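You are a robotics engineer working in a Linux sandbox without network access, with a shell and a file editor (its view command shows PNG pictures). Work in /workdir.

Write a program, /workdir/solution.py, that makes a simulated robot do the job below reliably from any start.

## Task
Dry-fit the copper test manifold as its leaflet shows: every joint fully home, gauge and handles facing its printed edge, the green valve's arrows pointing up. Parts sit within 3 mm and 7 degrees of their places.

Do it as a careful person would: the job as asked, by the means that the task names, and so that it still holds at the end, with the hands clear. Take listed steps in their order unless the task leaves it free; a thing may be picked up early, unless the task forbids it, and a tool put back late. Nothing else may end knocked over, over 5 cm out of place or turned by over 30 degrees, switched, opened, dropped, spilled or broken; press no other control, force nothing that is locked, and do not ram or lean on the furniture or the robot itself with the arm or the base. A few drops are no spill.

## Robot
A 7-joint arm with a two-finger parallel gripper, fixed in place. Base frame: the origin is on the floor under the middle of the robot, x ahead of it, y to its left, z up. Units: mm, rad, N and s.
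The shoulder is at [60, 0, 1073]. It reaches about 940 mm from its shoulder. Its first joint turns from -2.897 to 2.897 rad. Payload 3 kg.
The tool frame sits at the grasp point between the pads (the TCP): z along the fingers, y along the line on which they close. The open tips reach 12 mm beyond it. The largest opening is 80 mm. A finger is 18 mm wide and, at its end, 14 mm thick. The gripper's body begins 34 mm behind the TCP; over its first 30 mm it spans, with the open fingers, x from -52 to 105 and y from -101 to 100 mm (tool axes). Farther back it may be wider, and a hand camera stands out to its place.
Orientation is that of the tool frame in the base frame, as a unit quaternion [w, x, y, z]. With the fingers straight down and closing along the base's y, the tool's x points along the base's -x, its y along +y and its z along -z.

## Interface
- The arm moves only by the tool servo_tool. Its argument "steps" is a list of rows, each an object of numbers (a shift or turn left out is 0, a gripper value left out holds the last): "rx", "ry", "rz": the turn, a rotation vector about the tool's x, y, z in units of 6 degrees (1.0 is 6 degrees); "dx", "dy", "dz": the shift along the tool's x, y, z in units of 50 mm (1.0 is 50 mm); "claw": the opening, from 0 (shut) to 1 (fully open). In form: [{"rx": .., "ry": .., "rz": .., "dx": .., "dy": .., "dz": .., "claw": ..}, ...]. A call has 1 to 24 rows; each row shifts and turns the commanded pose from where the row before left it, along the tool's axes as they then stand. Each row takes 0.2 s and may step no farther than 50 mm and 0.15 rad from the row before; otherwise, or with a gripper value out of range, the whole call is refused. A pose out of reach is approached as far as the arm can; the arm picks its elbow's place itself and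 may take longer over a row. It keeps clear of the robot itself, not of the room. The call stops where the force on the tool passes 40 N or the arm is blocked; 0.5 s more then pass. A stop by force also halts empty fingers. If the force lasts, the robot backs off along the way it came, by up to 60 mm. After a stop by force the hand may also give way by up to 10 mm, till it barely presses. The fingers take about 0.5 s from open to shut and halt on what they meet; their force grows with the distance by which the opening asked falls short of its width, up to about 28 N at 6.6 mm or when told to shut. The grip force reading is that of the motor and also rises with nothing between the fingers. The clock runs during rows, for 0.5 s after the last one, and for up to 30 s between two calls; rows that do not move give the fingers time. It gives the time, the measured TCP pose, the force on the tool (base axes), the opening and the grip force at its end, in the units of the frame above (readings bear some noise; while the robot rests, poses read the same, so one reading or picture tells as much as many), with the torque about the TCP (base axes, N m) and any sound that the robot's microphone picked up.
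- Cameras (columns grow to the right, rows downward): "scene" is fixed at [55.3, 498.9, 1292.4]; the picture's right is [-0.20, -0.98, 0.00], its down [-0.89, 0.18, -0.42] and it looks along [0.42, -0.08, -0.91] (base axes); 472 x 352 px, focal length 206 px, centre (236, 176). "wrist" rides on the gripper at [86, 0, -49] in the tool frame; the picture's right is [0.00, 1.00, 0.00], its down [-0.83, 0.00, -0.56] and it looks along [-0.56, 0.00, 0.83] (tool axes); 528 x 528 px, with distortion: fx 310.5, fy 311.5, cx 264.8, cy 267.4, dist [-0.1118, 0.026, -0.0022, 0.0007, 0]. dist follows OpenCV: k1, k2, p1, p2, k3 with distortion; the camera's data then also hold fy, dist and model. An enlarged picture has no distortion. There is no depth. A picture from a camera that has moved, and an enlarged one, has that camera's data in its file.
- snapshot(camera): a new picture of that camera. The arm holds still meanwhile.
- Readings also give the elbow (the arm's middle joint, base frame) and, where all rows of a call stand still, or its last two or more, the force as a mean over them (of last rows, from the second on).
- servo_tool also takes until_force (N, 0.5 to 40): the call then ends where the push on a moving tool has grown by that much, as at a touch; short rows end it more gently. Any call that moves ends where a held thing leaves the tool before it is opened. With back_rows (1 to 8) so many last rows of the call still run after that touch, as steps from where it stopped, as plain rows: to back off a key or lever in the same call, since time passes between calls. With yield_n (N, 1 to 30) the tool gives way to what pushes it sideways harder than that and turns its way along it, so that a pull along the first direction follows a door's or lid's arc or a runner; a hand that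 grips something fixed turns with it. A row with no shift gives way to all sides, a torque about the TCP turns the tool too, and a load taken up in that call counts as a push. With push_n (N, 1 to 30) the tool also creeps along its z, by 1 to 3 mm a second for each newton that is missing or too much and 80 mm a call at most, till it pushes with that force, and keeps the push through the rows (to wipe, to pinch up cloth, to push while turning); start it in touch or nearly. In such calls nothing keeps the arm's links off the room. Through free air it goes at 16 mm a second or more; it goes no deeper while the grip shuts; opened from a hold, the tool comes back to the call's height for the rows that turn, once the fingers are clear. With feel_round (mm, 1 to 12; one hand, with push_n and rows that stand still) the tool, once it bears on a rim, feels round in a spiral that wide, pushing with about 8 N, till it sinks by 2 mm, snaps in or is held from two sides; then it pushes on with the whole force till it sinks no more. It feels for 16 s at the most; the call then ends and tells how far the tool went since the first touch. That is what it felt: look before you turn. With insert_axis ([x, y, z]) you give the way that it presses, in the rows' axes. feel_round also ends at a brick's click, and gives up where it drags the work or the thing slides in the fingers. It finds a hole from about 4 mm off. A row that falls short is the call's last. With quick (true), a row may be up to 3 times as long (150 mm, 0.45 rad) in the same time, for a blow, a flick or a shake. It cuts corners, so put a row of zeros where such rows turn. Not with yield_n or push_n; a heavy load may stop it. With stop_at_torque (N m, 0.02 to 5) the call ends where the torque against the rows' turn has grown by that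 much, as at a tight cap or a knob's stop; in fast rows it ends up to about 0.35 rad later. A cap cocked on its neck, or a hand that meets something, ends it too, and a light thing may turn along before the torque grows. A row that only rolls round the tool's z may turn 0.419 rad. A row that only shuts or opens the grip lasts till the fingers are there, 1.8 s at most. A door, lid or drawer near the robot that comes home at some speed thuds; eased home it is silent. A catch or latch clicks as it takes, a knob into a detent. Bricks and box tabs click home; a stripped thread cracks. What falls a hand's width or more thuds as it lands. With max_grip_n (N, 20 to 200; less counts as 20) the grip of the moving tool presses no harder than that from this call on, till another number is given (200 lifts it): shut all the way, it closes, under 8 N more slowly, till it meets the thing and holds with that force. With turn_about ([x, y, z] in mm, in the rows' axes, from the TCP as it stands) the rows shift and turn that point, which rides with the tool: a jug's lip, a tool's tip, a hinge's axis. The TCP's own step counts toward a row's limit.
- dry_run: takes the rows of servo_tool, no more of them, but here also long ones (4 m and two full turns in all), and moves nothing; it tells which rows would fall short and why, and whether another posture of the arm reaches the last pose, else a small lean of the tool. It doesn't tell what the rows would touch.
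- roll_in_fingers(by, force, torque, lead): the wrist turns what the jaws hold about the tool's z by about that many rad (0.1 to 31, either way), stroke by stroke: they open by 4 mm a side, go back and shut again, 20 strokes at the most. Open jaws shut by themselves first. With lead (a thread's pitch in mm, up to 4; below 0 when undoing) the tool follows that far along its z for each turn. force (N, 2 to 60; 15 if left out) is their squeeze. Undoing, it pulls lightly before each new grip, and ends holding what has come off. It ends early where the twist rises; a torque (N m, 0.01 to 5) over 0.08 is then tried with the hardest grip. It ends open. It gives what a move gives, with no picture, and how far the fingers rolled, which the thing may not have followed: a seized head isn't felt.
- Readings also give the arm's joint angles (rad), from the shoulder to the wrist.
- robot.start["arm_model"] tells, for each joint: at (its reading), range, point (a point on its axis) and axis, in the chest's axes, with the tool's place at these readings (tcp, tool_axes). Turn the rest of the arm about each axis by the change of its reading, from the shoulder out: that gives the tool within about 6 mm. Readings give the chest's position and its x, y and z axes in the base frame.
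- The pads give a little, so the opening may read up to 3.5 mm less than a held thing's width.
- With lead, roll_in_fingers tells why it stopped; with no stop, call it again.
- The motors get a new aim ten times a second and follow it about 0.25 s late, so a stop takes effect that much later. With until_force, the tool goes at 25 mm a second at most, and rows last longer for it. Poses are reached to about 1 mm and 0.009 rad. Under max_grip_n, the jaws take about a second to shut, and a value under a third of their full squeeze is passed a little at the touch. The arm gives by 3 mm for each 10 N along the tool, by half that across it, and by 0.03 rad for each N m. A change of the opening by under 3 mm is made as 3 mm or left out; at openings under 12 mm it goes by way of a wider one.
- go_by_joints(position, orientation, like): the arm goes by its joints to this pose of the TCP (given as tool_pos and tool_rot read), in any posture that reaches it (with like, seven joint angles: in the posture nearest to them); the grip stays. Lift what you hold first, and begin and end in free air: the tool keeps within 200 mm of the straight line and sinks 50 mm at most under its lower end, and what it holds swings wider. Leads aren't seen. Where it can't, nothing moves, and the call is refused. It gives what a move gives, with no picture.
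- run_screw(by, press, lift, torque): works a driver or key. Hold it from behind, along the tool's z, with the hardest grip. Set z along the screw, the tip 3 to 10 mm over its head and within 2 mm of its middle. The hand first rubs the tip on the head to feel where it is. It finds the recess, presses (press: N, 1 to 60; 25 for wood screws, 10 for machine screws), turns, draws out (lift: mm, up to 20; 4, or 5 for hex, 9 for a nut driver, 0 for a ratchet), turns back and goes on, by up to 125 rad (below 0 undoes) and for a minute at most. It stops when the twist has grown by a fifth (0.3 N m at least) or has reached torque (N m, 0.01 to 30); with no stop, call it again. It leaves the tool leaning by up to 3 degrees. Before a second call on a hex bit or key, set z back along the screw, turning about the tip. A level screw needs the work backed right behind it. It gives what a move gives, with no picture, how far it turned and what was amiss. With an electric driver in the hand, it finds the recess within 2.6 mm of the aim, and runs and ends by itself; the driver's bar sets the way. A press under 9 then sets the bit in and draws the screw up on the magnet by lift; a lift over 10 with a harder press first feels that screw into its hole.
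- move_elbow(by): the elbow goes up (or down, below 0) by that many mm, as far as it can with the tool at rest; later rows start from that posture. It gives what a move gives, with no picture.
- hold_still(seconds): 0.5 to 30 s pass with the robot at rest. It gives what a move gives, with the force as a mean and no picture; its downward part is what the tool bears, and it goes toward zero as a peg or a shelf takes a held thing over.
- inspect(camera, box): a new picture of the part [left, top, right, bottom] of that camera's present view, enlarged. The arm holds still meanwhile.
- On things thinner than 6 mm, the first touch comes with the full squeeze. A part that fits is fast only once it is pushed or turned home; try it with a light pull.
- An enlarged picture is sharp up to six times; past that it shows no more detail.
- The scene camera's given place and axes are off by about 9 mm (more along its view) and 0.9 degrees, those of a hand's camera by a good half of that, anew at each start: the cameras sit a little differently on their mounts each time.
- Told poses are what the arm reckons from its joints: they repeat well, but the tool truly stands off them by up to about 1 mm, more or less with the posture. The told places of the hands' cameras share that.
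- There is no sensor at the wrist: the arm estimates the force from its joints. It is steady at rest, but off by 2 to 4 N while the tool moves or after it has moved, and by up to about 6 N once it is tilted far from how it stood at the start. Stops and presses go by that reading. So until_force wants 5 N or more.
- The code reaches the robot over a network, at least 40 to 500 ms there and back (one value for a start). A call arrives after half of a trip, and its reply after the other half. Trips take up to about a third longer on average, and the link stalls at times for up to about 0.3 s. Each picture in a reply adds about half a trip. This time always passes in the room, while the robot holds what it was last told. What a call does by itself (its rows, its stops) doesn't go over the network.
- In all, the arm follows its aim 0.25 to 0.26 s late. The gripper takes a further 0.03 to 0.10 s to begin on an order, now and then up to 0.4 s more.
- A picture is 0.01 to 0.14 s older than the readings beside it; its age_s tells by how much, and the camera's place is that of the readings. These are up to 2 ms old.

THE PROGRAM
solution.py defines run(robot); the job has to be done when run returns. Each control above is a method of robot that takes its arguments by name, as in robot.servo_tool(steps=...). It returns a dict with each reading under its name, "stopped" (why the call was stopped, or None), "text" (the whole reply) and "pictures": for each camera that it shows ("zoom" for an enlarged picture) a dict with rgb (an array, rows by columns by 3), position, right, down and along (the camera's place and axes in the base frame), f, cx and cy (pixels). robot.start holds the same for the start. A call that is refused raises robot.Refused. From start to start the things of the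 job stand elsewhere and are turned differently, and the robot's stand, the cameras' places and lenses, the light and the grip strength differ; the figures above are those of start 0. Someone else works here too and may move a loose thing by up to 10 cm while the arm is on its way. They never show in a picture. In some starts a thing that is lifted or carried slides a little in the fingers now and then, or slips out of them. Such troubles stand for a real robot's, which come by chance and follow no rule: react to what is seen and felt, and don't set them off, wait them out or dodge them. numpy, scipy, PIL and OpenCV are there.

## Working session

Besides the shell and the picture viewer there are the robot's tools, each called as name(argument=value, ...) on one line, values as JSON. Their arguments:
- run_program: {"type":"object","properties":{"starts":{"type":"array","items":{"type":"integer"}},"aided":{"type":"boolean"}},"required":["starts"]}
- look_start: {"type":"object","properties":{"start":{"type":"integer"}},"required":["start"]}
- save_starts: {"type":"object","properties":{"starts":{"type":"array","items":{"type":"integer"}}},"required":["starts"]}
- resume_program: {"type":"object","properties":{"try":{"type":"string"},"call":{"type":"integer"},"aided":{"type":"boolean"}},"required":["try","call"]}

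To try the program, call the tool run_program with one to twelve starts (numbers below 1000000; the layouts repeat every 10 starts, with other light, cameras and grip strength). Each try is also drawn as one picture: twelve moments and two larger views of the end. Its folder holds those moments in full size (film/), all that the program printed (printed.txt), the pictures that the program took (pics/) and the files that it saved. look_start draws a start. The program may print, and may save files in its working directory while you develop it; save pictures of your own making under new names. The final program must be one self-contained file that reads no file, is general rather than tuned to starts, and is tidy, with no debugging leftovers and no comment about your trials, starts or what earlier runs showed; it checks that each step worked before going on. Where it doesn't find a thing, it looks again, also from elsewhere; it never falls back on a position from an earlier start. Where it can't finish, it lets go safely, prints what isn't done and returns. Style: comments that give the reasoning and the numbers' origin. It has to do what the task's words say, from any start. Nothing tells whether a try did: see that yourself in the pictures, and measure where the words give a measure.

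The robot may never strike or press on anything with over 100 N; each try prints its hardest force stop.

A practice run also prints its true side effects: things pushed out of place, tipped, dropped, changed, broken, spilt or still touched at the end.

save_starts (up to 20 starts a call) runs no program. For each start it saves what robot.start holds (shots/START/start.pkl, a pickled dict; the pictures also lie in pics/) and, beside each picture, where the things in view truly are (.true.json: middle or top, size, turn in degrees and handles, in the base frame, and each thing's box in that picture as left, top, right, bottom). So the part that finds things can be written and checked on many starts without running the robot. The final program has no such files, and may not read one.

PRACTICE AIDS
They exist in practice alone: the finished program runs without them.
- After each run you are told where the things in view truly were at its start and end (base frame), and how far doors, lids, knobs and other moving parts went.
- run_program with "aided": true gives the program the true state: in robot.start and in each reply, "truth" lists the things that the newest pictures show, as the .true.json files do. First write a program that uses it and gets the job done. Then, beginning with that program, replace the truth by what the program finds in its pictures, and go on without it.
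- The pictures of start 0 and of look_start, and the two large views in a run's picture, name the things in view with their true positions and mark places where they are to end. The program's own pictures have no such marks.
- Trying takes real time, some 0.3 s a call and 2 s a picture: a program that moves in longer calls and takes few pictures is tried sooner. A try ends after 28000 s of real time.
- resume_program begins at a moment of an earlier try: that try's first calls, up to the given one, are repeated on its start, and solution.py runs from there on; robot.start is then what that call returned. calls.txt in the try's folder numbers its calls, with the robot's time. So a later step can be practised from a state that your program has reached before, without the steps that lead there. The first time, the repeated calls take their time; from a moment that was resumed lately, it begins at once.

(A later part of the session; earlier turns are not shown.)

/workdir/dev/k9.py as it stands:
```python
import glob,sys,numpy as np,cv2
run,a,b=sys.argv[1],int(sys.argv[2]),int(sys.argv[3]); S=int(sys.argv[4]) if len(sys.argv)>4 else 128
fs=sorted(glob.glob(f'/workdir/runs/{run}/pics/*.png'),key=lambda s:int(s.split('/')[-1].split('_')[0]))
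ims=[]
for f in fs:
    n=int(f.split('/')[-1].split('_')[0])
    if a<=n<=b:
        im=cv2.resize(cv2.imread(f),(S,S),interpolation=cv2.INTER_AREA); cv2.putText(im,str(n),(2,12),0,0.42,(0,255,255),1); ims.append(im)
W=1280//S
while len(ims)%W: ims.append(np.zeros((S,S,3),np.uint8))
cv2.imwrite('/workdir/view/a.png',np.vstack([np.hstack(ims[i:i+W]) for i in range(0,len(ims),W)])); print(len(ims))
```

run_program(starts=[5120,5121,5122,5123,5124])

```text
start 5120: the program ran to its end; ended at 1084 s after 585 calls; force stops 0; side effects: none; picture: runs/050_start5120/film.png
truly, at the start (base frame, mm): short copper riser middle [125.0, 733.0, 755.0], turned -75.0 degrees; blue ball cock middle [598.0, -49.0, 760.0], turned -141.0 degrees; short copper riser middle [140.0, 356.0, 755.0], turned 77.0 degrees; manifold gauge middle [782.0, 121.0, 770.0], turned 87.0 degrees; medium copper riser middle [293.0, 619.0, 785.0], turned -45.0 degrees; wheel valve middle [433.0, 175.0, 757.0], turned -76.0 degrees; hose tail middle [210.0, 758.0, 755.0], turned -104.0 degrees; medium copper riser middle [254.0, 658.0, 785.0], turned -45.0 degrees; check valve middle [541.0, 443.0, 759.0], turned -122.0 degrees; short copper riser middle [217.0, 445.0, 755.0], turned -137.0 degrees; return bend middle [233.0, 332.0, 763.0], turned 113.0 degrees; long copper riser middle [215.0, 697.0, 821.0], turned -45.0 degrees; blue ball cock middle [313.0, 229.0, 760.0], turned -171.0 degrees; short copper riser middle [157.0, 601.0, 773.0], turned 0.0 degrees; air silencer middle [535.0, 234.0, 741.0], turned 6.0 degrees; fittings board middle [635.0, 148.0, 747.0], turned -44.0 degrees
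truly, at the end (base frame, mm): short copper riser middle [346.0, 516.0, 871.0], turned -40.0 degrees; blue ball cock middle [340.0, 510.0, 834.0], turned -45.0 degrees; short copper riser middle [452.0, 410.0, 894.0], turned 171.0 degrees; manifold gauge middle [345.0, 516.0, 918.0], turned -46.0 degrees; medium copper riser middle [399.0, 463.0, 810.0], turned 119.0 degrees; wheel valve middle [382.0, 445.0, 856.0], turned -44.0 degrees; hose tail middle [397.0, 461.0, 892.0], turned -153.0 degrees; medium copper riser middle [452.0, 410.0, 809.0], turned -98.0 degrees; check valve middle [452.0, 410.0, 858.0], turned -34.0 degrees; short copper riser middle [346.0, 516.0, 797.0], turned -121.0 degrees; return bend middle [479.0, 384.0, 934.0], turned 135.0 degrees; long copper riser middle [505.0, 357.0, 845.0], turned -91.0 degrees; short copper riser middle [557.0, 304.0, 871.0], turned 97.0 degrees; blue ball cock middle [552.0, 298.0, 834.0], turned -45.0 degrees; short copper riser middle [558.0, 304.0, 797.0], turned -6.0 degrees; air silencer middle [557.0, 304.0, 903.0], turned 46.0 degrees
The manifold is dry-fitted and checked.

start 5121: the program ran to its end; ended at 1179 s after 645 calls; force stops 0; side effects: none; picture: runs/050_start5121/film.png
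truly, at the start (base frame, mm): short copper riser middle [66.0, 592.0, 738.0], turned -135.0 degrees; blue ball cock middle [266.0, 544.0, 779.0], turned 162.0 degrees; short copper riser middle [225.0, 615.0, 774.0], turned -116.0 degrees; manifold gauge middle [473.0, 483.0, 770.0], turned 178.0 degrees; medium copper riser middle [152.0, 760.0, 785.0], turned -45.0 degrees; wheel valve middle [344.0, 342.0, 757.0], turned 163.0 degrees; hose tail middle [78.0, 545.0, 755.0], turned -53.0 degrees; medium copper riser middle [113.0, 799.0, 785.0], turned -45.0 degrees; check valve middle [648.0, 296.0, 777.0], turned 132.0 degrees; short copper riser middle [237.0, 734.0, 755.0], turned 47.0 degrees; return bend middle [-56.0, 817.0, 763.0], turned 82.0 degrees; long copper riser middle [74.0, 838.0, 821.0], turned -45.0 degrees; short copper riser middle [257.0, 704.0, 755.0], turned 28.0 degrees; blue ball cock middle [539.0, 137.0, 742.0], turned 39.0 degrees; short copper riser middle [36.0, 684.0, 773.0], turned 4.0 degrees; air silencer middle [535.0, 497.0, 755.0], turned 31.0 degrees
truly, at the end (base frame, mm): short copper riser middle [311.0, 551.0, 894.0], turned 94.0 degrees; blue ball cock middle [198.0, 651.0, 834.0], turned -45.0 degrees; short copper riser middle [204.0, 657.0, 871.0], turned 35.0 degrees; manifold gauge middle [204.0, 657.0, 918.0], turned -45.0 degrees; medium copper riser middle [257.0, 604.0, 810.0], turned 142.0 degrees; wheel valve middle [240.0, 587.0, 856.0], turned -46.0 degrees; hose tail middle [255.0, 603.0, 892.0], turned -76.0 degrees; medium copper riser middle [311.0, 552.0, 809.0], turned -14.0 degrees; check valve middle [311.0, 552.0, 858.0], turned 7.0 degrees; short copper riser middle [205.0, 658.0, 797.0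], turned 6.0 degrees; return bend middle [337.0, 525.0, 934.0], turned -45.0 degrees; long copper riser middle [364.0, 499.0, 845.0], turned -61.0 degrees; short copper riser middle [417.0, 446.0, 797.0], turned 141.0 degrees; blue ball cock middle [410.0, 439.0, 834.0], turned 136.0 degrees; short copper riser middle [416.0, 445.0, 871.0], turned -114.0 degrees; air silencer middle [416.0, 444.0, 903.0], turned -59.0 degrees
Set back: the ball cock slipped out of the fingers.
The manifold is dry-fitted and checked.

start 5122: the program ran to its end; ended at 1659 s after 795 calls; force stops 0; side effects: none; picture: runs/050_start5122/film.png
truly, at the start (base frame, mm): short copper riser middle [392.0, 9.0, 755.0], turned -14.0 degrees; blue ball cock middle [632.0, -172.0, 760.0], turned 94.0 degrees; short copper riser middle [686.0, 300.0, 755.0], turned -128.0 degrees; manifold gauge middle [420.0, -317.0, 788.0], turned -22.0 degrees; medium copper riser middle [606.0, 325.0, 785.0], turned -90.0 degrees; wheel valve middle [383.0, -408.0, 757.0], turned -88.0 degrees; hose tail middle [588.0, 20.0, 774.0], turned -98.0 degrees; medium copper riser middle [606.0, 380.0, 785.0], turned -90.0 degrees; check valve middle [381.0, -203.0, 759.0], turned -118.0 degrees; short copper riser middle [573.0, 473.0, 755.0], turned -72.0 degrees; return bend middle [455.0, 132.0, 763.0], turned -106.0 degrees; long copper riser middle [607.0, 435.0, 821.0], turned -90.0 degrees; short copper riser middle [640.0, 263.0, 755.0], turned -30.0 degrees; blue ball cock middle [693.0, -332.0, 760.0], turned 57.0 degrees; short copper riser middle [520.0, 404.0, 773.0], turned 77.0 degrees; air silencer middle [539.0, -257.0, 773.0], turned 93.0 degrees
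truly, at the end (base frame, mm): short copper riser middle [560.0, -130.0, 797.0], turned -4.0 degrees; blue ball cock middle [551.0, 170.0, 834.0], turned -90.0 degrees; short copper riser middle [559.0, 170.0, 871.0], turned -8.0 degrees; manifold gauge middle [559.0, 170.0, 918.0], turned -90.0 degrees; wheel valve middle [535.0, 95.0, 856.0], turned -89.0 degrees; hose tail middle [557.0, 95.0, 892.0], turned 26.0 degrees; medium copper riser middle [560.0, 20.0, 809.0], turned -111.0 degrees; check valve middle [560.0, 20.0, 858.0], turned 62.0 degrees; short copper riser middle [560.0, 20.0, 894.0], turned -152.0 degrees; return bend middle [560.0, -17.0, 934.0], turned -90.0 degrees; long copper riser middle [560.0, -55.0, 845.0], turned -165.0 degrees; short copper riser middle [560.0, 170.0, 797.0], turned -83.0 degrees; blue ball cock middle [551.0, -130.0, 834.0], turned -90.0 degrees; short copper riser middle [559.0, -130.0, 871.0], turned -58.0 degrees; air silencer middle [559.0, -130.0, 903.0], turned -164.0 degrees; manifold leaflet middle [847.0, 51.0, 863.0], turned -91.0 degrees
Set back: the wheel valve over socket 2 is out of place and has to be fitted anew.
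Set back: the wheel valve over socket 2 is out of place and has to be fitted anew.
The manifold is dry-fitted and checked.

start 5123: the program ran to its end; ended at 1229 s after 643 calls; force stops 0; side effects: none; picture: runs/050_start5123/film.png
truly, at the start (base frame, mm): short copper riser middle [667.0, 527.0, 755.0], turned 35.0 degrees; blue ball cock middle [464.0, 105.0, 760.0], turned 128.0 degrees; short copper riser middle [516.0, 585.0, 755.0], turned -134.0 degrees; manifold gauge middle [677.0, -32.0, 770.0], turned 105.0 degrees; medium copper riser middle [646.0, 422.0, 785.0], turned -79.0 degrees; wheel valve middle [637.0, -114.0, 765.0], turned -62.0 degrees; hose tail middle [428.0, 573.0, 740.0], turned 17.0 degrees; medium copper riser middle [636.0, 476.0, 785.0], turned -79.0 degrees; check valve middle [608.0, -256.0, 759.0], turned -3.0 degrees; short copper riser middle [381.0, 298.0, 755.0], turned 74.0 degrees; return bend middle [559.0, 139.0, 774.0], turned 70.0 degrees; long copper riser middle [626.0, 530.0, 821.0], turned -79.0 degrees; short copper riser middle [680.0, 284.0, 755.0], turned -157.0 degrees; blue ball cock middle [732.0, -247.0, 760.0], turned 17.0 degrees; air silencer middle [650.0, 116.0, 774.0], turned 85.0 degrees; pipe board middle [543.0, 459.0, 747.0], turned -79.0 degrees
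truly, at the end (base frame, mm): short copper riser middle [609.0, 20.0, 871.0], turned 152.0 degrees; blue ball cock middle [601.0, 320.0, 834.0], turned -90.0 degrees; short copper riser middle [610.0, 20.0, 797.0], turned -97.0 degrees; manifold gauge middle [609.0, 320.0, 918.0], turned -90.0 degrees; medium copper riser middle [610.0, 245.0, 810.0], turned -174.0 degrees; wheel valve middle [585.0, 245.0, 856.0], turned -91.0 degrees; hose tail middle [607.0, 244.0, 892.0], turned -95.0 degrees; medium copper riser middle [610.0, 170.0, 809.0], turned -125.0 degrees; check valve middle [610.0, 170.0, 858.0], turned -148.0 degrees; short copper riser middle [609.0, 320.0, 871.0], turned -73.0 degrees; return bend middle [610.0, 132.0, 934.0], turned 90.0 degrees; long copper riser middle [610.0, 95.0, 845.0], turned -73.0 degrees; short copper riser middle [610.0, 320.0, 797.0], turned -141.0 degrees; blue ball cock middle [601.0, 20.0, 834.0], turned -90.0 degrees; short copper riser middle [610.0, 170.0, 894.0], turned -118.0 degrees; air silencer middle [609.0, 20.0, 903.0], turned -152.0 degrees
Set back: the short riser seems to have been moved.
The manifold is dry-fitted and checked.

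start 5124: the program ran to its end; ended at 1312 s after 593 calls; force stops 0; side effects: none; picture: runs/050_start5124/film.png
truly, at the start (base frame, mm): blue ball cock middle [558.0, 29.0, 760.0], turned -57.0 degrees; manifold gauge middle [510.0, 99.0, 788.0], turned 86.0 degrees; medium copper riser middle [244.0, 718.0, 785.0], turned -38.0 degrees; wheel valve middle [670.0, 144.0, 748.0], turned -107.0 degrees; hose tail middle [279.0, 698.0, 755.0], turned 115.0 degrees; medium copper riser middle [201.0, 752.0, 785.0], turned -38.0 degrees; check valve middle [339.0, 335.0, 759.0], turned 99.0 degrees; short copper riser middle [-8.0, 518.0, 755.0], turned -148.0 degrees; return bend middle [194.0, 494.0, 763.0], turned 107.0 degrees; long copper riser middle [157.0, 785.0, 821.0], turned -38.0 degrees; blue ball cock middle [391.0, 189.0, 760.0], turned 37.0 degrees; short copper riser middle [-35.0, 595.0, 755.0], turned -100.0 degrees; air silencer middle [583.0, 456.0, 755.0], turned 118.0 degrees; fittings board middle [568.0, 222.0, 747.0], turned -41.0 degrees
truly, at the end (base frame, mm): short copper riser middle [276.0, 587.0, 797.0], turned 6.0 degrees; blue ball cock middle [481.0, 368.0, 834.0], turned -44.0 degrees; short copper riser middle [275.0, 587.0, 871.0], turned 137.0 degrees; manifold gauge middle [275.0, 586.0, 918.0], turned -45.0 degrees; medium copper riser middle [329.0, 533.0, 810.0], turned -135.0 degrees; wheel valve middle [311.0, 516.0, 856.0], turned -45.0 degrees; hose tail middle [327.0, 532.0, 892.0], turned 128.0 degrees; medium copper riser middle [382.0, 481.0, 809.0], turned -73.0 degrees; check valve middle [382.0, 481.0, 858.0], turned -101.0 degrees; short copper riser middle [487.0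, 374.0, 871.0], turned -161.0 degrees; return bend middle [408.0, 454.0, 934.0], turned 135.0 degrees; long copper riser middle [435.0, 428.0, 845.0], turned -42.0 degrees; short copper riser middle [488.0, 375.0, 797.0], turned 153.0 degrees; blue ball cock middle [269.0, 580.0, 834.0], turned -46.0 degrees; short copper riser middle [382.0, 481.0, 894.0], turned -108.0 degrees; air silencer middle [487.0, 374.0, 903.0], turned 74.0 degrees
The manifold is dry-fitted and checked.
```

```bash
cd /workdir && python dev/k9.py 050_start5122 335 600 116
```

```text
66
```

View /workdir/view/a.png

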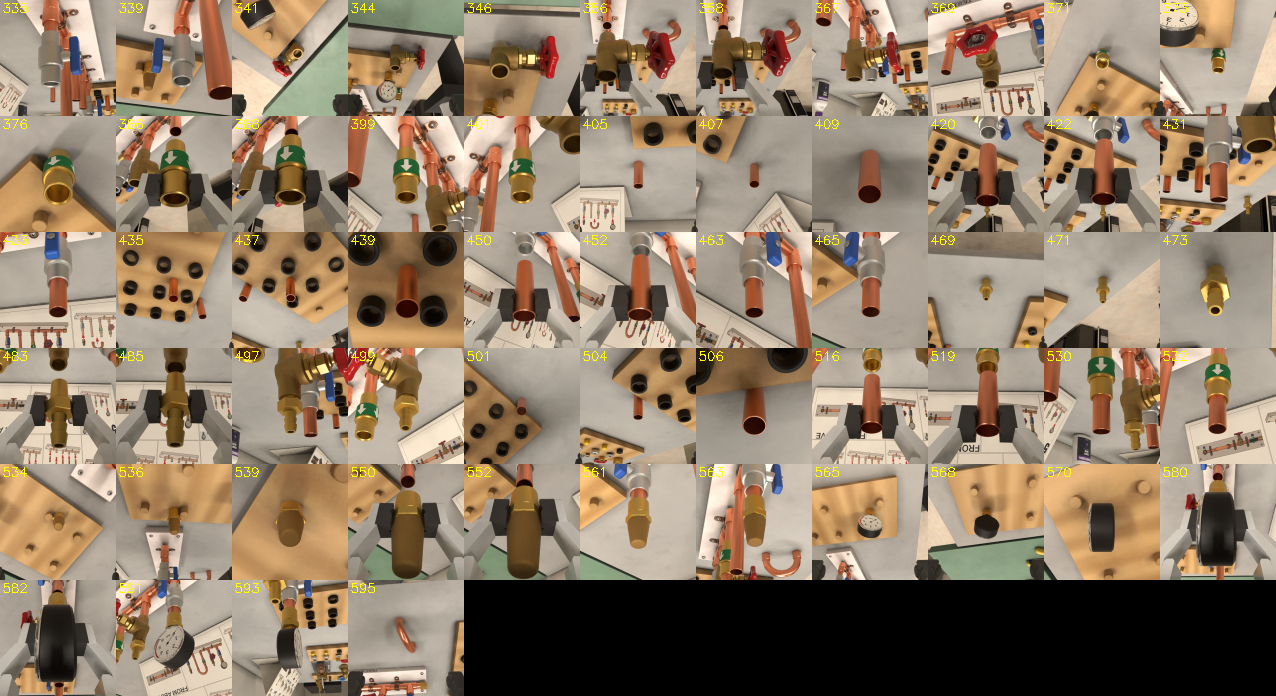

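```bash
cd /workdir; ls runs | tail -8; cmp solution.py dev/bak/final_050.py && echo same; cat runs/050_start5122/printed.txt | tail -30; ls runs/050_start5122/pics | wc -l; ls runs/050_start5122/pics | tail -3
```

```text
048_start3312
048_start3313
049_start3313
050_start5120
050_start5121
050_start5122
050_start5123
050_start5124
same
Set back: the wheel valve over socket 2 is out of place and has to be fitted anew.
Set back: the wheel valve over socket 2 is out of place and has to be fitted anew.
The manifold is dry-fitted and checked.
404
852_zoom.png
854_zoom.json
854_zoom.png
```

```bash
cd /workdir; cat src/i_job.py
```

```text
# ----------------------------------------------------------------------------- the job

HOVER = 13.0        # a part waits so far over its joint; the camera then still sees the rim below it
ASIDE = 130.0       # a part put down keeps so far from the sockets, out of the hand's way there
CLEARLY = 0.55      # with so many of its edges met, it's known how a part sits in the hand
OVER_COCKS = GAUGE, SILENCER    # the tops of the stacks that a ball cock's lever pulls on


class Lost(Exception):
    """The job can't go on."""


def attempt(action, *arguments):
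    """Does something and tells whether it went as planned. Numerical errors count as mishaps too:
    they come of pictures that show too little, and the next ones will differ."""
    try:
        action(*arguments)
    except (Mishap, ValueError, cv2.error) as mishap:
        log('MISHAP', mishap, '' if isinstance(mishap, Mishap) else __import__('traceback').format_exc())  # dev
        print(f'Set back: {mishap}.')
        return False
    return True


class Job:
    def __init__(self, robot):
        self.arm = Arm(robot)
        self.planner, self.scene = self.arm.planner, None
        self.touched = False    # whether the hand has touched anything since the last inspection
        self.reseated = Counter()   # how often the part in each slot was put right
        self.missed = []        # where the last look before a grip didn't show the part
        self.trapped = None     # a part that the hand couldn't get at
        self.stalls = 0         # how often no way to free one was found since the last part was fitted
        self.unfound = Counter()    # the kinds that the last search of the whole bench left missing

    def things(self, *without):
        return self.scene.things(*without) if self.scene else []

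    # ---- looking

    def tour(self, target, number, distances, pitches, radius=None, subject=None, lowest=0.0):
        """Pictures of a target from so many directions, as different as the arm can make them
        and, if there is a subject, with as little as possible in front of it."""
        arm, things = self.arm, self.things()
        poses, looks, costs = self.planner.viewpoints(arm.camera, target, distances, pitches, things, lowest)
        costs += 0.3 * RANDOM.random(len(costs))    # so that looking again isn't looking the same way
        # The first look at the gauge is at its dial or its back.
        edge_on = 2 * ramp(np.abs(looks @ subject.pose[:3, 1]), 0.5, 0.2) if subject and subject.kind is GAUGE else 0
        if subject is not None:
            probes = apply(subject.pose, subject.kind.probes[:16])
            near = [(t.kind.shape, inverse(t.pose)) for t in self.things(subject) if t.distance(target) < 200]
            for i, eye in enumerate(apply(poses, arm.camera.in_tool[None, :3, 3])[:, 0]):
                hidden = [shape.hides(apply(into, eye), apply(into, probes), 3) for shape, into in near]
                costs[i] += 2.5 * np.any(hidden, 0).mean()
        views = []
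        while len(views) < number and np.isfinite(costs).any():
            swing = np.abs(arm.chain.roll(poses) - arm.chain.roll(arm.tool))
            best = np.argmin(costs + 0.12 * swing + (0 if views else edge_on))
            try:
                arm.go(poses[best], things)
            except Mishap:
                log('view', sys.exc_info()[1])  # dev
                costs[best] = np.inf
                continue
            views.append(arm.picture(None if radius is None else target, radius))
            costs += 3 * ramp(angle_between(looks, looks[best]), 1.1, 0)
        if subject is not None and not views:
            raise Mishap(f'the camera cannot get a look at the {subject.kind.name}')
        return views

    def overview(self, target, number):
        """Whole pictures from above everything on the bench."""
        return self.tour(target, number, (400, 460), (55, 68, 82), lowest=self.scene.bench + 295)

    def get_bearings(self):
        """Finds the manifold, calibrates the camera on it and surveys the bench."""
        arm, shoulder = self.arm, self.arm.chain.shoulder
        arm.shift(Z * max(arm.ceiling - 30 - arm.tool[2, 3], 1))
        pads = []
        for opening, box in ((24, [165, 320, 365, 520]), (80, [90, 178, 440, 528])):
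            arm.open(opening)
            pads.append(arm.camera.take(arm.robot.inspect(camera='wrist', box=box)['pictures']['zoom'], arm.opening))
        views, manifold = [], None
        for azimuths in ((60, 22, -16), (-55, 3, 41, 100), (-95, 140)):
            for azimuth in np.radians(azimuths):
                place = shoulder + rot(Z * azimuth) @ (430, 0, 10)
                arm.go(pose(downward(azimuth, -0.15), place), [])
                views.append(arm.picture())
            arm.camera.cast = arm.camera.cast + bench_tint(views)
            manifold = find_manifold(views)
            if manifold:
                break
        else:
            raise Lost('the manifold was not found')
        scene = self.scene = Scene(manifold)
        self.planner.bench = scene.bench
        for _ in range(3):
            for x in (400, 190, -30, -240, -440):
                views += self.overview(apply(manifold.pose, (x, -30, 30)), 3)
            arm.camera.cast = arm.camera.cast + bench_tint(views)
            scene.manifold = calibrate(arm.camera, manifold, views, pads)
            if scene.manifold.merit > 0.5:
                break
            arm.camera.error = np.eye(4)
            manifold = scene.manifold = find_manifold(views) or manifold
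        else:
            raise Lost('the pictures of the manifold do not agree')
        self.planner.bench, arm.ceiling = scene.bench, scene.bench + 340
        scene.find_furniture(views)
        scene.review(views, apply(scene.manifold.pose, (-40, -40, 55)), (1100, 560, 100))
        scene.map_bench(views)
        report(self)  # dev

    def search_near(self, point):
        """Looks over the bench round a point for parts that have been moved or have fallen."""
        middle = np.append(point[:2], self.scene.bench + 30)
        before = list(self.scene.loose)  # dev
        self.scene.review(self.overview(middle, 4), middle + 40 * Z, (520, 520, 130))
        log('search_near', [(t.kind.name, self.scene.local(t.centre).round(), round(t.merit, 2)) for t in self.scene.loose if t not in before])  # dev

    def search_all(self):
        """Looks over the bench again, bit by bit and from closer by, till no part is missing."""
        scene = self.scene
        scene.loose = scene.needed()
        for x, y in [*product((-100, 130, -330, 350, -530), [20]), *product((-420, -140, 140, 400), [-170]), (560, 0)]:
            middle = apply(scene.manifold.pose, (x, y, 35))
            views = self.tour(middle, 4, (300, 380), (45, 65, 85))
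            scene.review(views, middle + 70 * Z, (360, 420, 200))
            log('search_all', x, y, [(t.kind.name, self.scene.local(t.centre).round(), round(t.merit, 2)) for t in scene.loose])  # dev
            if not scene.missing():
                break
        self.unfound = scene.missing()

    def examine(self, part):
        """Looks closely at a part and its neighbours. Gives the part as it's found afresh, and
        the views; it may also turn out to be gone, or to be another kind. What stands behind it
        can fool two views, so it takes four to tell that."""
        scene, middle, found = self.scene, part.centre, [part]

        def nearest(things):
            return min(things, key=lambda thing: np.linalg.norm(thing.centre - middle))

        for number in (2, 4):
            views = self.tour(middle, number, (240, 320), (38, 52, 70), 70 + part.kind.shape.reach, nearest(found))
            scene.loose = [thing for thing in scene.loose if thing not in found]
            found = scene.review(views, middle, (150, 150, 70 + 2 * part.kind.shape.reach))
            log('examine', part.kind.name, scene.local(middle).round(), [(t.kind.name, scene.local(t.centre).round(), round(t.merit, 2), t.note, tr(t)) for t in found])  # dev
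            same = [thing for thing in found if thing.kind is part.kind and scene.credible(thing)]
            if same or not found:
                break
        if not same:
            self.search_near(middle)
            raise Mishap(f'the {part.kind.name} is not where it was seen')
        part = nearest(same)
        if part.kind is CHECK and arrow_vote(part, views, self.things(part)) < 0:
            part.pose = part.pose @ CHECK.flip(X)
        if part.kind is GAUGE and dial_vote(part, views, self.things(part)) < 0:
            part.pose = part.pose @ GAUGE.flip(Z)
        return part, views

    # ---- choosing

    def slot_pose(self, slot):
        return self.scene.manifold.pose @ slot.pose

    def spots(self, part, things, room):
        """A few places on the bench with so much room, near the part and out of the way, with a fee for each."""
        scene = self.scene
        places = scene.places[(scene.off_row(scene.places) > ASIDE) & (scene.local(scene.places)[:, 1] < 100)]
        free = np.minimum(gap(places + 18 * Z, things, 100), 100)
        radius = np.linalg.norm((places - self.arm.chain.shoulder)[:, :2], axis=1)
        fees = (100 - free) / 40 + np.linalg.norm(places - part.centre, axis=1) / 500 + np.abs(radius - 560) / 400
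        # The hand has to lean to raise a lying part, and needs room for that.
        fees += 3 * ramp(gap(places, [t for t in scene.loose if t.lies and t in things], 220), 220, 120)
        fees[free < room] = np.inf
        chosen = []
        while len(chosen) < 5 and np.isfinite(fees).any():
            chosen.append((places[fees.argmin()], fees.min()))
            fees[np.linalg.norm(places - chosen[-1][0], axis=1) < 90] = np.inf
        return chosen

    def resting_places(self, part, things, rests, chance=0.0):
        """The End at which the part rests on a free spot, turned like one of the rests."""
        shape, poses, fees = part.kind.shape, [], []
        spread = max(np.linalg.norm((shape.skin(3) - shape.centre) @ rest[:2].T, axis=1).max() for rest in rests)
        spots = self.spots(part, things, max(spread + 8, 35))
        for rest in rests:
            foot = np.append((rest @ shape.centre)[:2], (shape.skin(3) @ rest[2]).min())
            for turn in rot(np.outer(np.arange(16) * np.pi / 8, Z)):
                for place, fee in spots:
                    poses.append(pose(turn @ rest, place - turn @ foot))
                    fees.append(fee + chance * RANDOM.random())
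        if not poses:
            raise Mishap('there is no free spot on the bench')
        return End(np.array(poses), fees - np.min(fees), 0.5)

    def plan_move(self, part, slot=None):
        """The next Move for a part, or None, and whether it goes into the slot. It does if the part
        is of that kind and one grip serves both ends at ease; else the part is put where it can be
        gripped better, standing if it can be. Each such stop on the bench costs 2."""
        kind, things, plan, options = part.kind, self.things(part), self.planner.plan, [(np.inf, None, False)]
        hold = self.planner.take(part, things)
        if hold is None:
            return None, False

        def least():
            return min(option[0] for option in options)

        here = End(alike(part), 0.0, 0.5, hold.skew)
        ends = [(self.resting_places(part, things, [kind.standing]), 2)]
        if slot and kind is slot.kind and not hold.skew:
            ends.insert(0, (End(self.slot_pose(slot) @ equivalents(kind, flips=kind is BEND), 0.0, 1.0), 0))
        # A leaning hand's camera is too low to see well how far off a joint is. That makes it worth
        # more to stand a lying part up first.
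        worth = 0
        for end, toll in ends:
            if least() + worth > 4 and (move := plan(part, things, end, here)):
                options.append((move.cost + toll - worth, move, toll == 0))
                worth = 3 * part.lies * ramp(angle_between((move.goal @ move.grip)[:3, 2], -Z), 0.5, 0.8)
        # Else it's first laid where it can be raised from; that place is found from the far end.
        for rests in [kind.lying] + ([] if kind.spins else [[part.pose[:3, :3]]]):
            for end, toll in ends[::-1]:
                if least() > 6.5 and (later := plan(part, things, end, self.resting_places(part, things, rests))):
                    if move := plan(part, things, End(later.source @ equivalents(kind), 0.0, 0.5), here):
                        options.append((move.cost + 1 + (later.cost + toll) / 2 + 3, move, False))
        # As a last resort, any other place and face may do better than this one.
        for rests in (kind.lying, alike(part)[:1, :3, :3]):
            if least() < np.inf:
                break
            if move := plan(part, things, self.resting_places(part, things, rests, 2), here, 14):
                options.append((move.cost, move, False))
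        return min(options, key=lambda option: option[0])[1:]

    def access(self, part, things):
        """What it costs to take hold of a part; 5 stands for all that's worse."""
        move = self.planner.plan(part, things, limit=5)
        return move.cost if move else 5

    def choose(self, kind):
        """Of the loose parts of a kind, one that is easy to take and near the sockets."""
        def rank(part):
            return min(self.scene.off_row(part.centre) / 70, 3)

        parts = sorted((part for part in self.scene.needed() if part.kind is kind), key=rank)
        best, least = parts[0], np.inf
        for part in parts if len(parts) > 1 else []:
            if rank(part) < least and (cost := rank(part) + self.access(part, self.things(part))) < least:
                best, least = part, cost
        return best

    def in_the_way(self, chosen):
        """A part that lies where a slot is, or that the hand would no longer get at with ease once
        the slots before its own are filled."""
        empty = [slot for slot in SLOTS if slot not in self.scene.fitted]
        for part in self.scene.needed():
            own = max((i for i, slot in enumerate(empty) if slot.kind is part.kind), default=len(empty))
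            ghosts = [Thing(slot.kind, self.slot_pose(slot)) for slot in empty[:own]]
            away = gap(part.skin(6), ghosts, 220).min()
            # For a part far out, the arm stretches low over the bench.
            far = np.linalg.norm((part.centre - self.arm.chain.shoulder)[:2]) > 760
            if part is chosen or (away > (220 if part.lies else 120) and not far):
                continue
            later = self.access(part, self.things(part, chosen) + ghosts)
            if away < 4 or (later > 1.8 and later > self.access(part, self.things(part)) + 1):
                return part
            if later == 5 and part.lies and self.access(part, self.things(*self.scene.loose) + ghosts) == 5:
                return part

    def blocker(self, part, works):
        """The next part to take away so that something `works` among the things that are left, or
< truncated lines 273-476 >
...  if len(mouths) == 2:
            turn = rot(Z * wrap(heading(mouths[1] - mouths[0]) - heading(self.scene.manifold.pose[:3, 0])))
        return pose(turn @ goal[:3, :3], np.append(np.mean(mouths, 0)[:2], goal[2, 3]))

    def line_up(self, slot, nominal):
        """Holds the load just over its joint, by sight. Gives the pose in which it's home."""
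        arm = self.arm
        for _ in range(5):
            view = self.check_load(apply(nominal, [(x, 0, 0) for x in slot.joints]))
            if arm.held.merit < CLEARLY:
                raise Mishap(f'the {slot.kind.name} cannot be made out in the fingers')
            goal = self.joint_pose(slot, nominal, view)
            tool = goal @ inverse(arm.held.pose)
            if self.planner.slack(tool[None], hand_points(arm.loose_opening), self.things())[0] < -2.5:
                raise Mishap(f'the {slot.kind.name} has slid too far in the fingers')
            if angle_between(arm.load.pose[:3, 2], goal[:3, 2]) > 0.2:
                self.carry(nominal, LIFT)       # so wide a turn of the hand needs a planned way
                continue
            hover = shifted(tool, Z * (JOINT + HOVER))
            off = np.abs(hover - arm.tool)[:3].dot([30, 30, 30, 1]).max()
            arm.settle(hover)
            if off < 5:
                return goal
        raise Mishap(f'the {slot.kind.name} keeps moving in the fingers')

    def push_home(self, goal):
        """Lowers the load into its joint by touch. Gives how far it stays above the goal."""
        arm = self.arm

        def proud():
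            return arm.load.pose[2, 3] - goal[2, 3]

        def press(within):
            if 0.8 < proud() < within:
                arm.feel(line(arm.tool, shifted(arm.tool, -Z * (proud() + 7)), 1), 16)
                log('push', proud(), arm.now['force'], (arm.load.pose - goal)[:2, 3])  # dev

        arm.feel(line(arm.tool, shifted(arm.tool, -Z * (proud() + 9)), 2), 7)
        log('touch', proud(), arm.now['force'])  # dev
        press(JOINT - 6)
        if proud() > 5:
            arm.servo([{}, {}], push_n=12, feel_round=5, insert_axis=(-Z @ arm.tool[:3, :3]).tolist())
            log('round', proud(), (arm.load.pose - goal)[:2, 3], arm.now['stopped'])  # dev
            press(JOINT - 4)
        return proud()

    def lean_of(self, slot, part):
        """How far a fitted part's axis, at half its height, lies beside its place."""
        middle = Z * part.kind.height / 2
        return (apply(part.pose, middle) - apply(self.slot_pose(slot), middle)) * (X + Y)

    def set_upright(self, slot):
        """Each joint has a degree of play, and a stack may stay as it's left. So the load is let go
        over its socket, or rather behind it, since the handles pull toward the printed edge. On top
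        of a ball cock's stack, it takes some 3 mm to rock all four joints back against that."""
        behind = 3 + self.reseated[slot] / 2 if slot.kind in OVER_COCKS else 0.7
        if slot.below:
            way = behind * self.scene.manifold.pose[:3, 1] - self.lean_of(slot, self.arm.load)
            self.arm.shift(unit(way) * min(np.linalg.norm(way), behind + 3.5))

    def insert(self, slot, nominal):
        """Carries the load over its joint, lines it up and pushes it home."""
        arm = self.arm
        self.carry(nominal, LIFT)
        for highest in (5, 5, JOINT / 2):
            goal = self.line_up(slot, nominal)
            arm.shift(-Z * (HOVER - 4))
            # Well in, it's safe to let go; whether it's fully home is then seen from the side. It may sit
            # higher in the hand than the picture told, but if it meets nothing, it has missed the joint.
            if -7 < self.push_home(goal) < highest:
                self.set_upright(slot)
                self.scene.fitted[slot] = Thing(slot.kind, goal)
                return self.withdraw()
            arm.shift(Z * max(goal[2, 3] + JOINT + HOVER - arm.load.pose[2, 3], 1))
        self.scene.sound -= set(slot.below)
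        raise Mishap(f'{slot.name} would not go home')

    # ---- checking

    def measure(self, slot, least=0.4):
        """Looks at a fitted part from the side, where its height shows; at least this share of its
        edges and colours must be there. Gives how far it stands above its place, how far it's
        turned, and the views."""
        scene, part = self.scene, self.scene.fitted[slot]
        views = self.tour(part.centre, 2, (230, 320), (25, 40), part.kind.shape.reach + 25, part)
        seen = on_joint(part, views, self.things(part))
        _, right = scene.shows(seen, views, instead_of=part)
        fault = inverse(self.slot_pose(slot)) @ seen.pose
        turn = 0.0 if part.kind.spins or part.kind is BEND else heading(fault[:3, 0])
        log('verify', slot.name, fault[:3, 3], np.degrees(fault[:2, 2]), np.degrees(turn), seen.merit, right, tr(seen), tr(Thing(seen.kind, self.slot_pose(slot))))  # dev
        if min(seen.merit, right) < least:
            scene.forget(part)
            self.search_near(part.centre)
            raise Mishap(f'{slot.name} is not in its joint')
        scene.fitted[slot] = seen
        if part.kind is CHECK and arrow_vote(seen, views, self.things(seen)) < 0:
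            scene.forget(seen)
            scene.loose.append(seen)
            raise Mishap("the check valve's arrows point down")
        return fault[2, 3], turn, views

    def reseat(self, slot, move, high, turn, views):
        """Takes hold of a fitted part where it is, turns it back, pushes it down and sets it upright."""
        arm, part = self.arm, move.part
        self.grasp(move, views)
        try:
            axis = pose(p=part.centre * Z + part.pose[:3, 3] * (X + Y))
            turns = pose(rot(np.outer(np.linspace(0, -turn, int(abs(turn) / 0.03) + 2), Z)))
            path = axis @ turns @ inverse(axis) @ arm.tool
            slack = self.planner.slack(path, hand_points(arm.loose_opening), self.things())
            free = np.logical_and.accumulate(slack > -1)
            if free.sum() > 1:
                arm.feel(path[free], 12)
            arm.feel(line(arm.tool, shifted(arm.tool, -Z * (high + 7)), 1), 20 if high > 1 else 7)
            self.set_upright(slot)
        finally:
            self.scene.fitted[slot] = arm.load
            self.withdraw()

    def make_sure(self, slot):
        """Checks a fitted part, and puts it right where it is if the hand can. A long twist would
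        drag the parts below along, so such a part is fitted anew."""
        for tries_left in (2, 1, 0):
            high, turn, views = self.measure(slot)
            part, fault = self.scene.fitted[slot], max(high / 3, abs(turn) / np.radians(7))
            # The fault is a share of what the task allows; half of that is worth a correction. So is a lean
            # at the top of a stack, but for the handwheel's, whose weight takes up all play at once.
            leans = part.kind in OVER_COCKS and np.linalg.norm(self.lean_of(slot, part)) > 2
            worth_it = abs(turn) < 0.35 and (fault >= 0.5 or (leans and self.reseated[slot] < 3))
            if not (worth_it and tries_left and (move := self.planner.plan(part, self.things(part)))):
                break
            self.reseated[slot] += 1
            self.reseat(slot, move, high, turn, views)
        if fault > 0.9:
            self.take_down(slot)
            raise Mishap(f'{slot.name} is out of place and has to be fitted anew')
        self.scene.sound.add(slot)

    def take_down(self, slot):
        """One step toward emptying a slot: what stands on its part or hems it in comes off first."""
        while above := [other for other in self.scene.fitted if slot in other.below]:
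            slot = above[0]
        part = self.scene.fitted[slot]
        self.set_aside(self.blocker(part, lambda things: self.planner.take(part, things, 6)) or part)

    # ---- the steps

    def handle(self, move, views, slot=None):
        """Picks a part up and puts it into a slot, or else on the bench."""
        log('move', bool(slot), move.cost, move.width, move.skew, inverse(move.grip)[:3, 3].round(), 'lean', [round(np.degrees(angle_between((T @ move.grip)[:3, 2], -Z))) for T in (move.source, move.goal)])  # dev
        self.pick_up(move, views)
        if slot:
            self.insert(slot, move.goal)
        else:
            self.put_down(move.goal)

    def look_over(self, part):
        """A close look at a loose or fitted part that is to be taken away. Gives it afresh, and the views."""
        scene = self.scene
        slot = scene.slot_of(part)
        log('aside', part.kind.name, slot and slot.name)  # dev
        if not slot:
            return self.examine(part)
        *_, views = self.measure(slot)
        scene.sound -= set(slot.below)
        return scene.fitted[slot], views

    def set_aside(self, part):
        """Takes a part out of the way, also one that is already fitted."""
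        part, views = self.look_over(part)
        move, _ = self.plan_move(part)
        if move is None:
            raise Mishap(f'the hand cannot get at the {part.kind.name}')
        self.handle(move, views)

    def push(self, part, way, riser):
        """Pushes a part with the fingertips, or borrows a riser for that."""
        if riser is None:
            self.nudge(part, way)
            return self.arm.open(80)
        riser, views = self.look_over(riser)
        slot, move = self.scene.slot_of(riser), self.planner.plan(riser, self.things(riser))
        if move is None:
            raise Mishap(f'the hand cannot get at the {riser.kind.name}')
        self.pick_up(move, views)
        self.check_load()
        self.nudge(part, way)
        self.check_load()
        if slot:
            self.insert(slot, pose(rot(Z * heading(move.source[:3, 0])), self.slot_pose(slot)[:3, 3]))
        else:
            self.unload()

    def free(self, part):
        """One step toward getting at a part: another is taken away, or else it's pushed."""
        planner, hindered = self.planner, []
        other = self.blocker(part, lambda things: planner.take(part, things, 6))
        for riser, stick in [] if other else self.pushers(part):
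            for way in self.pushes(part, stick)[:6]:
                if planner.plan_push(part, way, self.things(part, riser), stick) is not None:
                    return self.push(part, way, riser)
                hindered.append((way, riser, stick))
        for way, riser, stick in hindered:
            other = other or self.blocker(
                part, lambda things: planner.plan_push(part, way, [t for t in things if t is not riser], stick))
        if other is None:
            self.stalls += 1
            planner.refused.clear()     # what failed before gets another chance
            raise Mishap(f'the hand cannot get at the {part.kind.name}')
        self.set_aside(other)

    def take_stock(self, slot):
        """Seeks missing parts at once, since the stacks may later hem them in. One that slipped over
        its joint may have dropped into it, so the slot itself is looked at first."""
        scene = self.scene

        def none_at_hand():
            return scene.missing()[slot.kind] == scene.wanted(slot.kind)

        self.unfound &= scene.missing()
        if slot.kind in scene.missing() - self.unfound or none_at_hand():
            scene.fitted[slot] = Thing(slot.kind, self.slot_pose(slot))
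            try:
                return self.measure(slot, 0.6)
            except Mishap:
                scene.fitted.pop(slot, None)
        if scene.missing() - self.unfound or none_at_hand():
            self.search_all()
        if none_at_hand():
            raise Lost(f'no {slot.kind.name} can be found')

    def advance(self, slot):
        """One move of one part toward filling the slot."""
        self.take_stock(slot)
        if slot in self.scene.fitted:
            return
        # A part that is being freed comes first, or else what was taken off for it would be put back.
        # If nothing helps there, the slot's own part has its turn; it may then serve as a stick.
        part = self.choose(slot.kind)
        if self.stalls < 2:
            part = self.trapped if self.trapped in self.scene.loose else self.in_the_way(part) or part
        part, views = self.examine(part)
        move, direct = self.plan_move(part, slot)
        self.trapped = None if move else part
        if move is None:
            return self.free(part)
        self.handle(move, views, slot if direct else None)
        if direct:
            self.stalls = 0

    def step(self, slot):
        """One step toward having a slot filled and checked."""
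        arm = self.arm
        try:
            if arm.held:
                self.unload()
            elif slot in self.scene.fitted:
                self.make_sure(slot)
            else:
                self.advance(slot)
        except Dropped:
            where = arm.load.centre
            arm.open(80)
            self.search_near(where)
            raise

    def build(self):
        """Always works at the first slot that isn't filled and checked. Later work may turn a handle
        or lift a joint, so it ends with an inspection in which nothing has to be touched. The top
        parts' heights tell of all the joints below them."""
        if not any(attempt(self.get_bearings) for _ in range(3)):
            raise Lost('the bench could not be surveyed')
        telling = {s for s in SLOTS if not s.kind.spins or all(s not in other.below for other in SLOTS)}
        steps = Counter()
        while True:
            self.touched = False
            while slot := next((slot for slot in SLOTS if slot not in self.scene.sound), None):
                log('=====', slot.name, self.arm.now['t'])  # dev
                steps[slot] += 1
                if steps[slot] > 25:
                    raise Lost(f'{slot.name} could not be fitted')
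                attempt(self.step, slot)
            if not self.touched:
                return
            log('===== inspection', self.arm.now['t'])  # dev
            self.scene.sound -= telling

    def stand_clear(self):
        """Leaves the hand empty, high over the bench."""
        arm = self.arm
        if arm.held and not attempt(self.unload):
            # Straight down, till something bears the load.
            attempt(arm.feel, line(arm.tool, shifted(arm.tool, Z * (self.scene.bench - arm.tool[2, 3])), 2), 6)
            attempt(self.withdraw)
        attempt(arm.rise, self.things())


def run(robot):
    job = Job(robot)
    try:
        job.build()
    except Lost as trouble:
        print(f'Stopped, since {trouble}.')
    job.stand_clear()
    undone = [slot.name for slot in SLOTS if not job.scene or slot not in job.scene.sound]
    print('Not done: ' + ', '.join(undone) + '.' if undone else 'The manifold is dry-fitted and checked.')
    finish(job)  # dev
```

```bash
cd /workdir; export OMP_NUM_THREADS=1 OPENBLAS_NUM_THREADS=1; python dev/k9.py 050_start5122 600 900 116
```

```text
66
```

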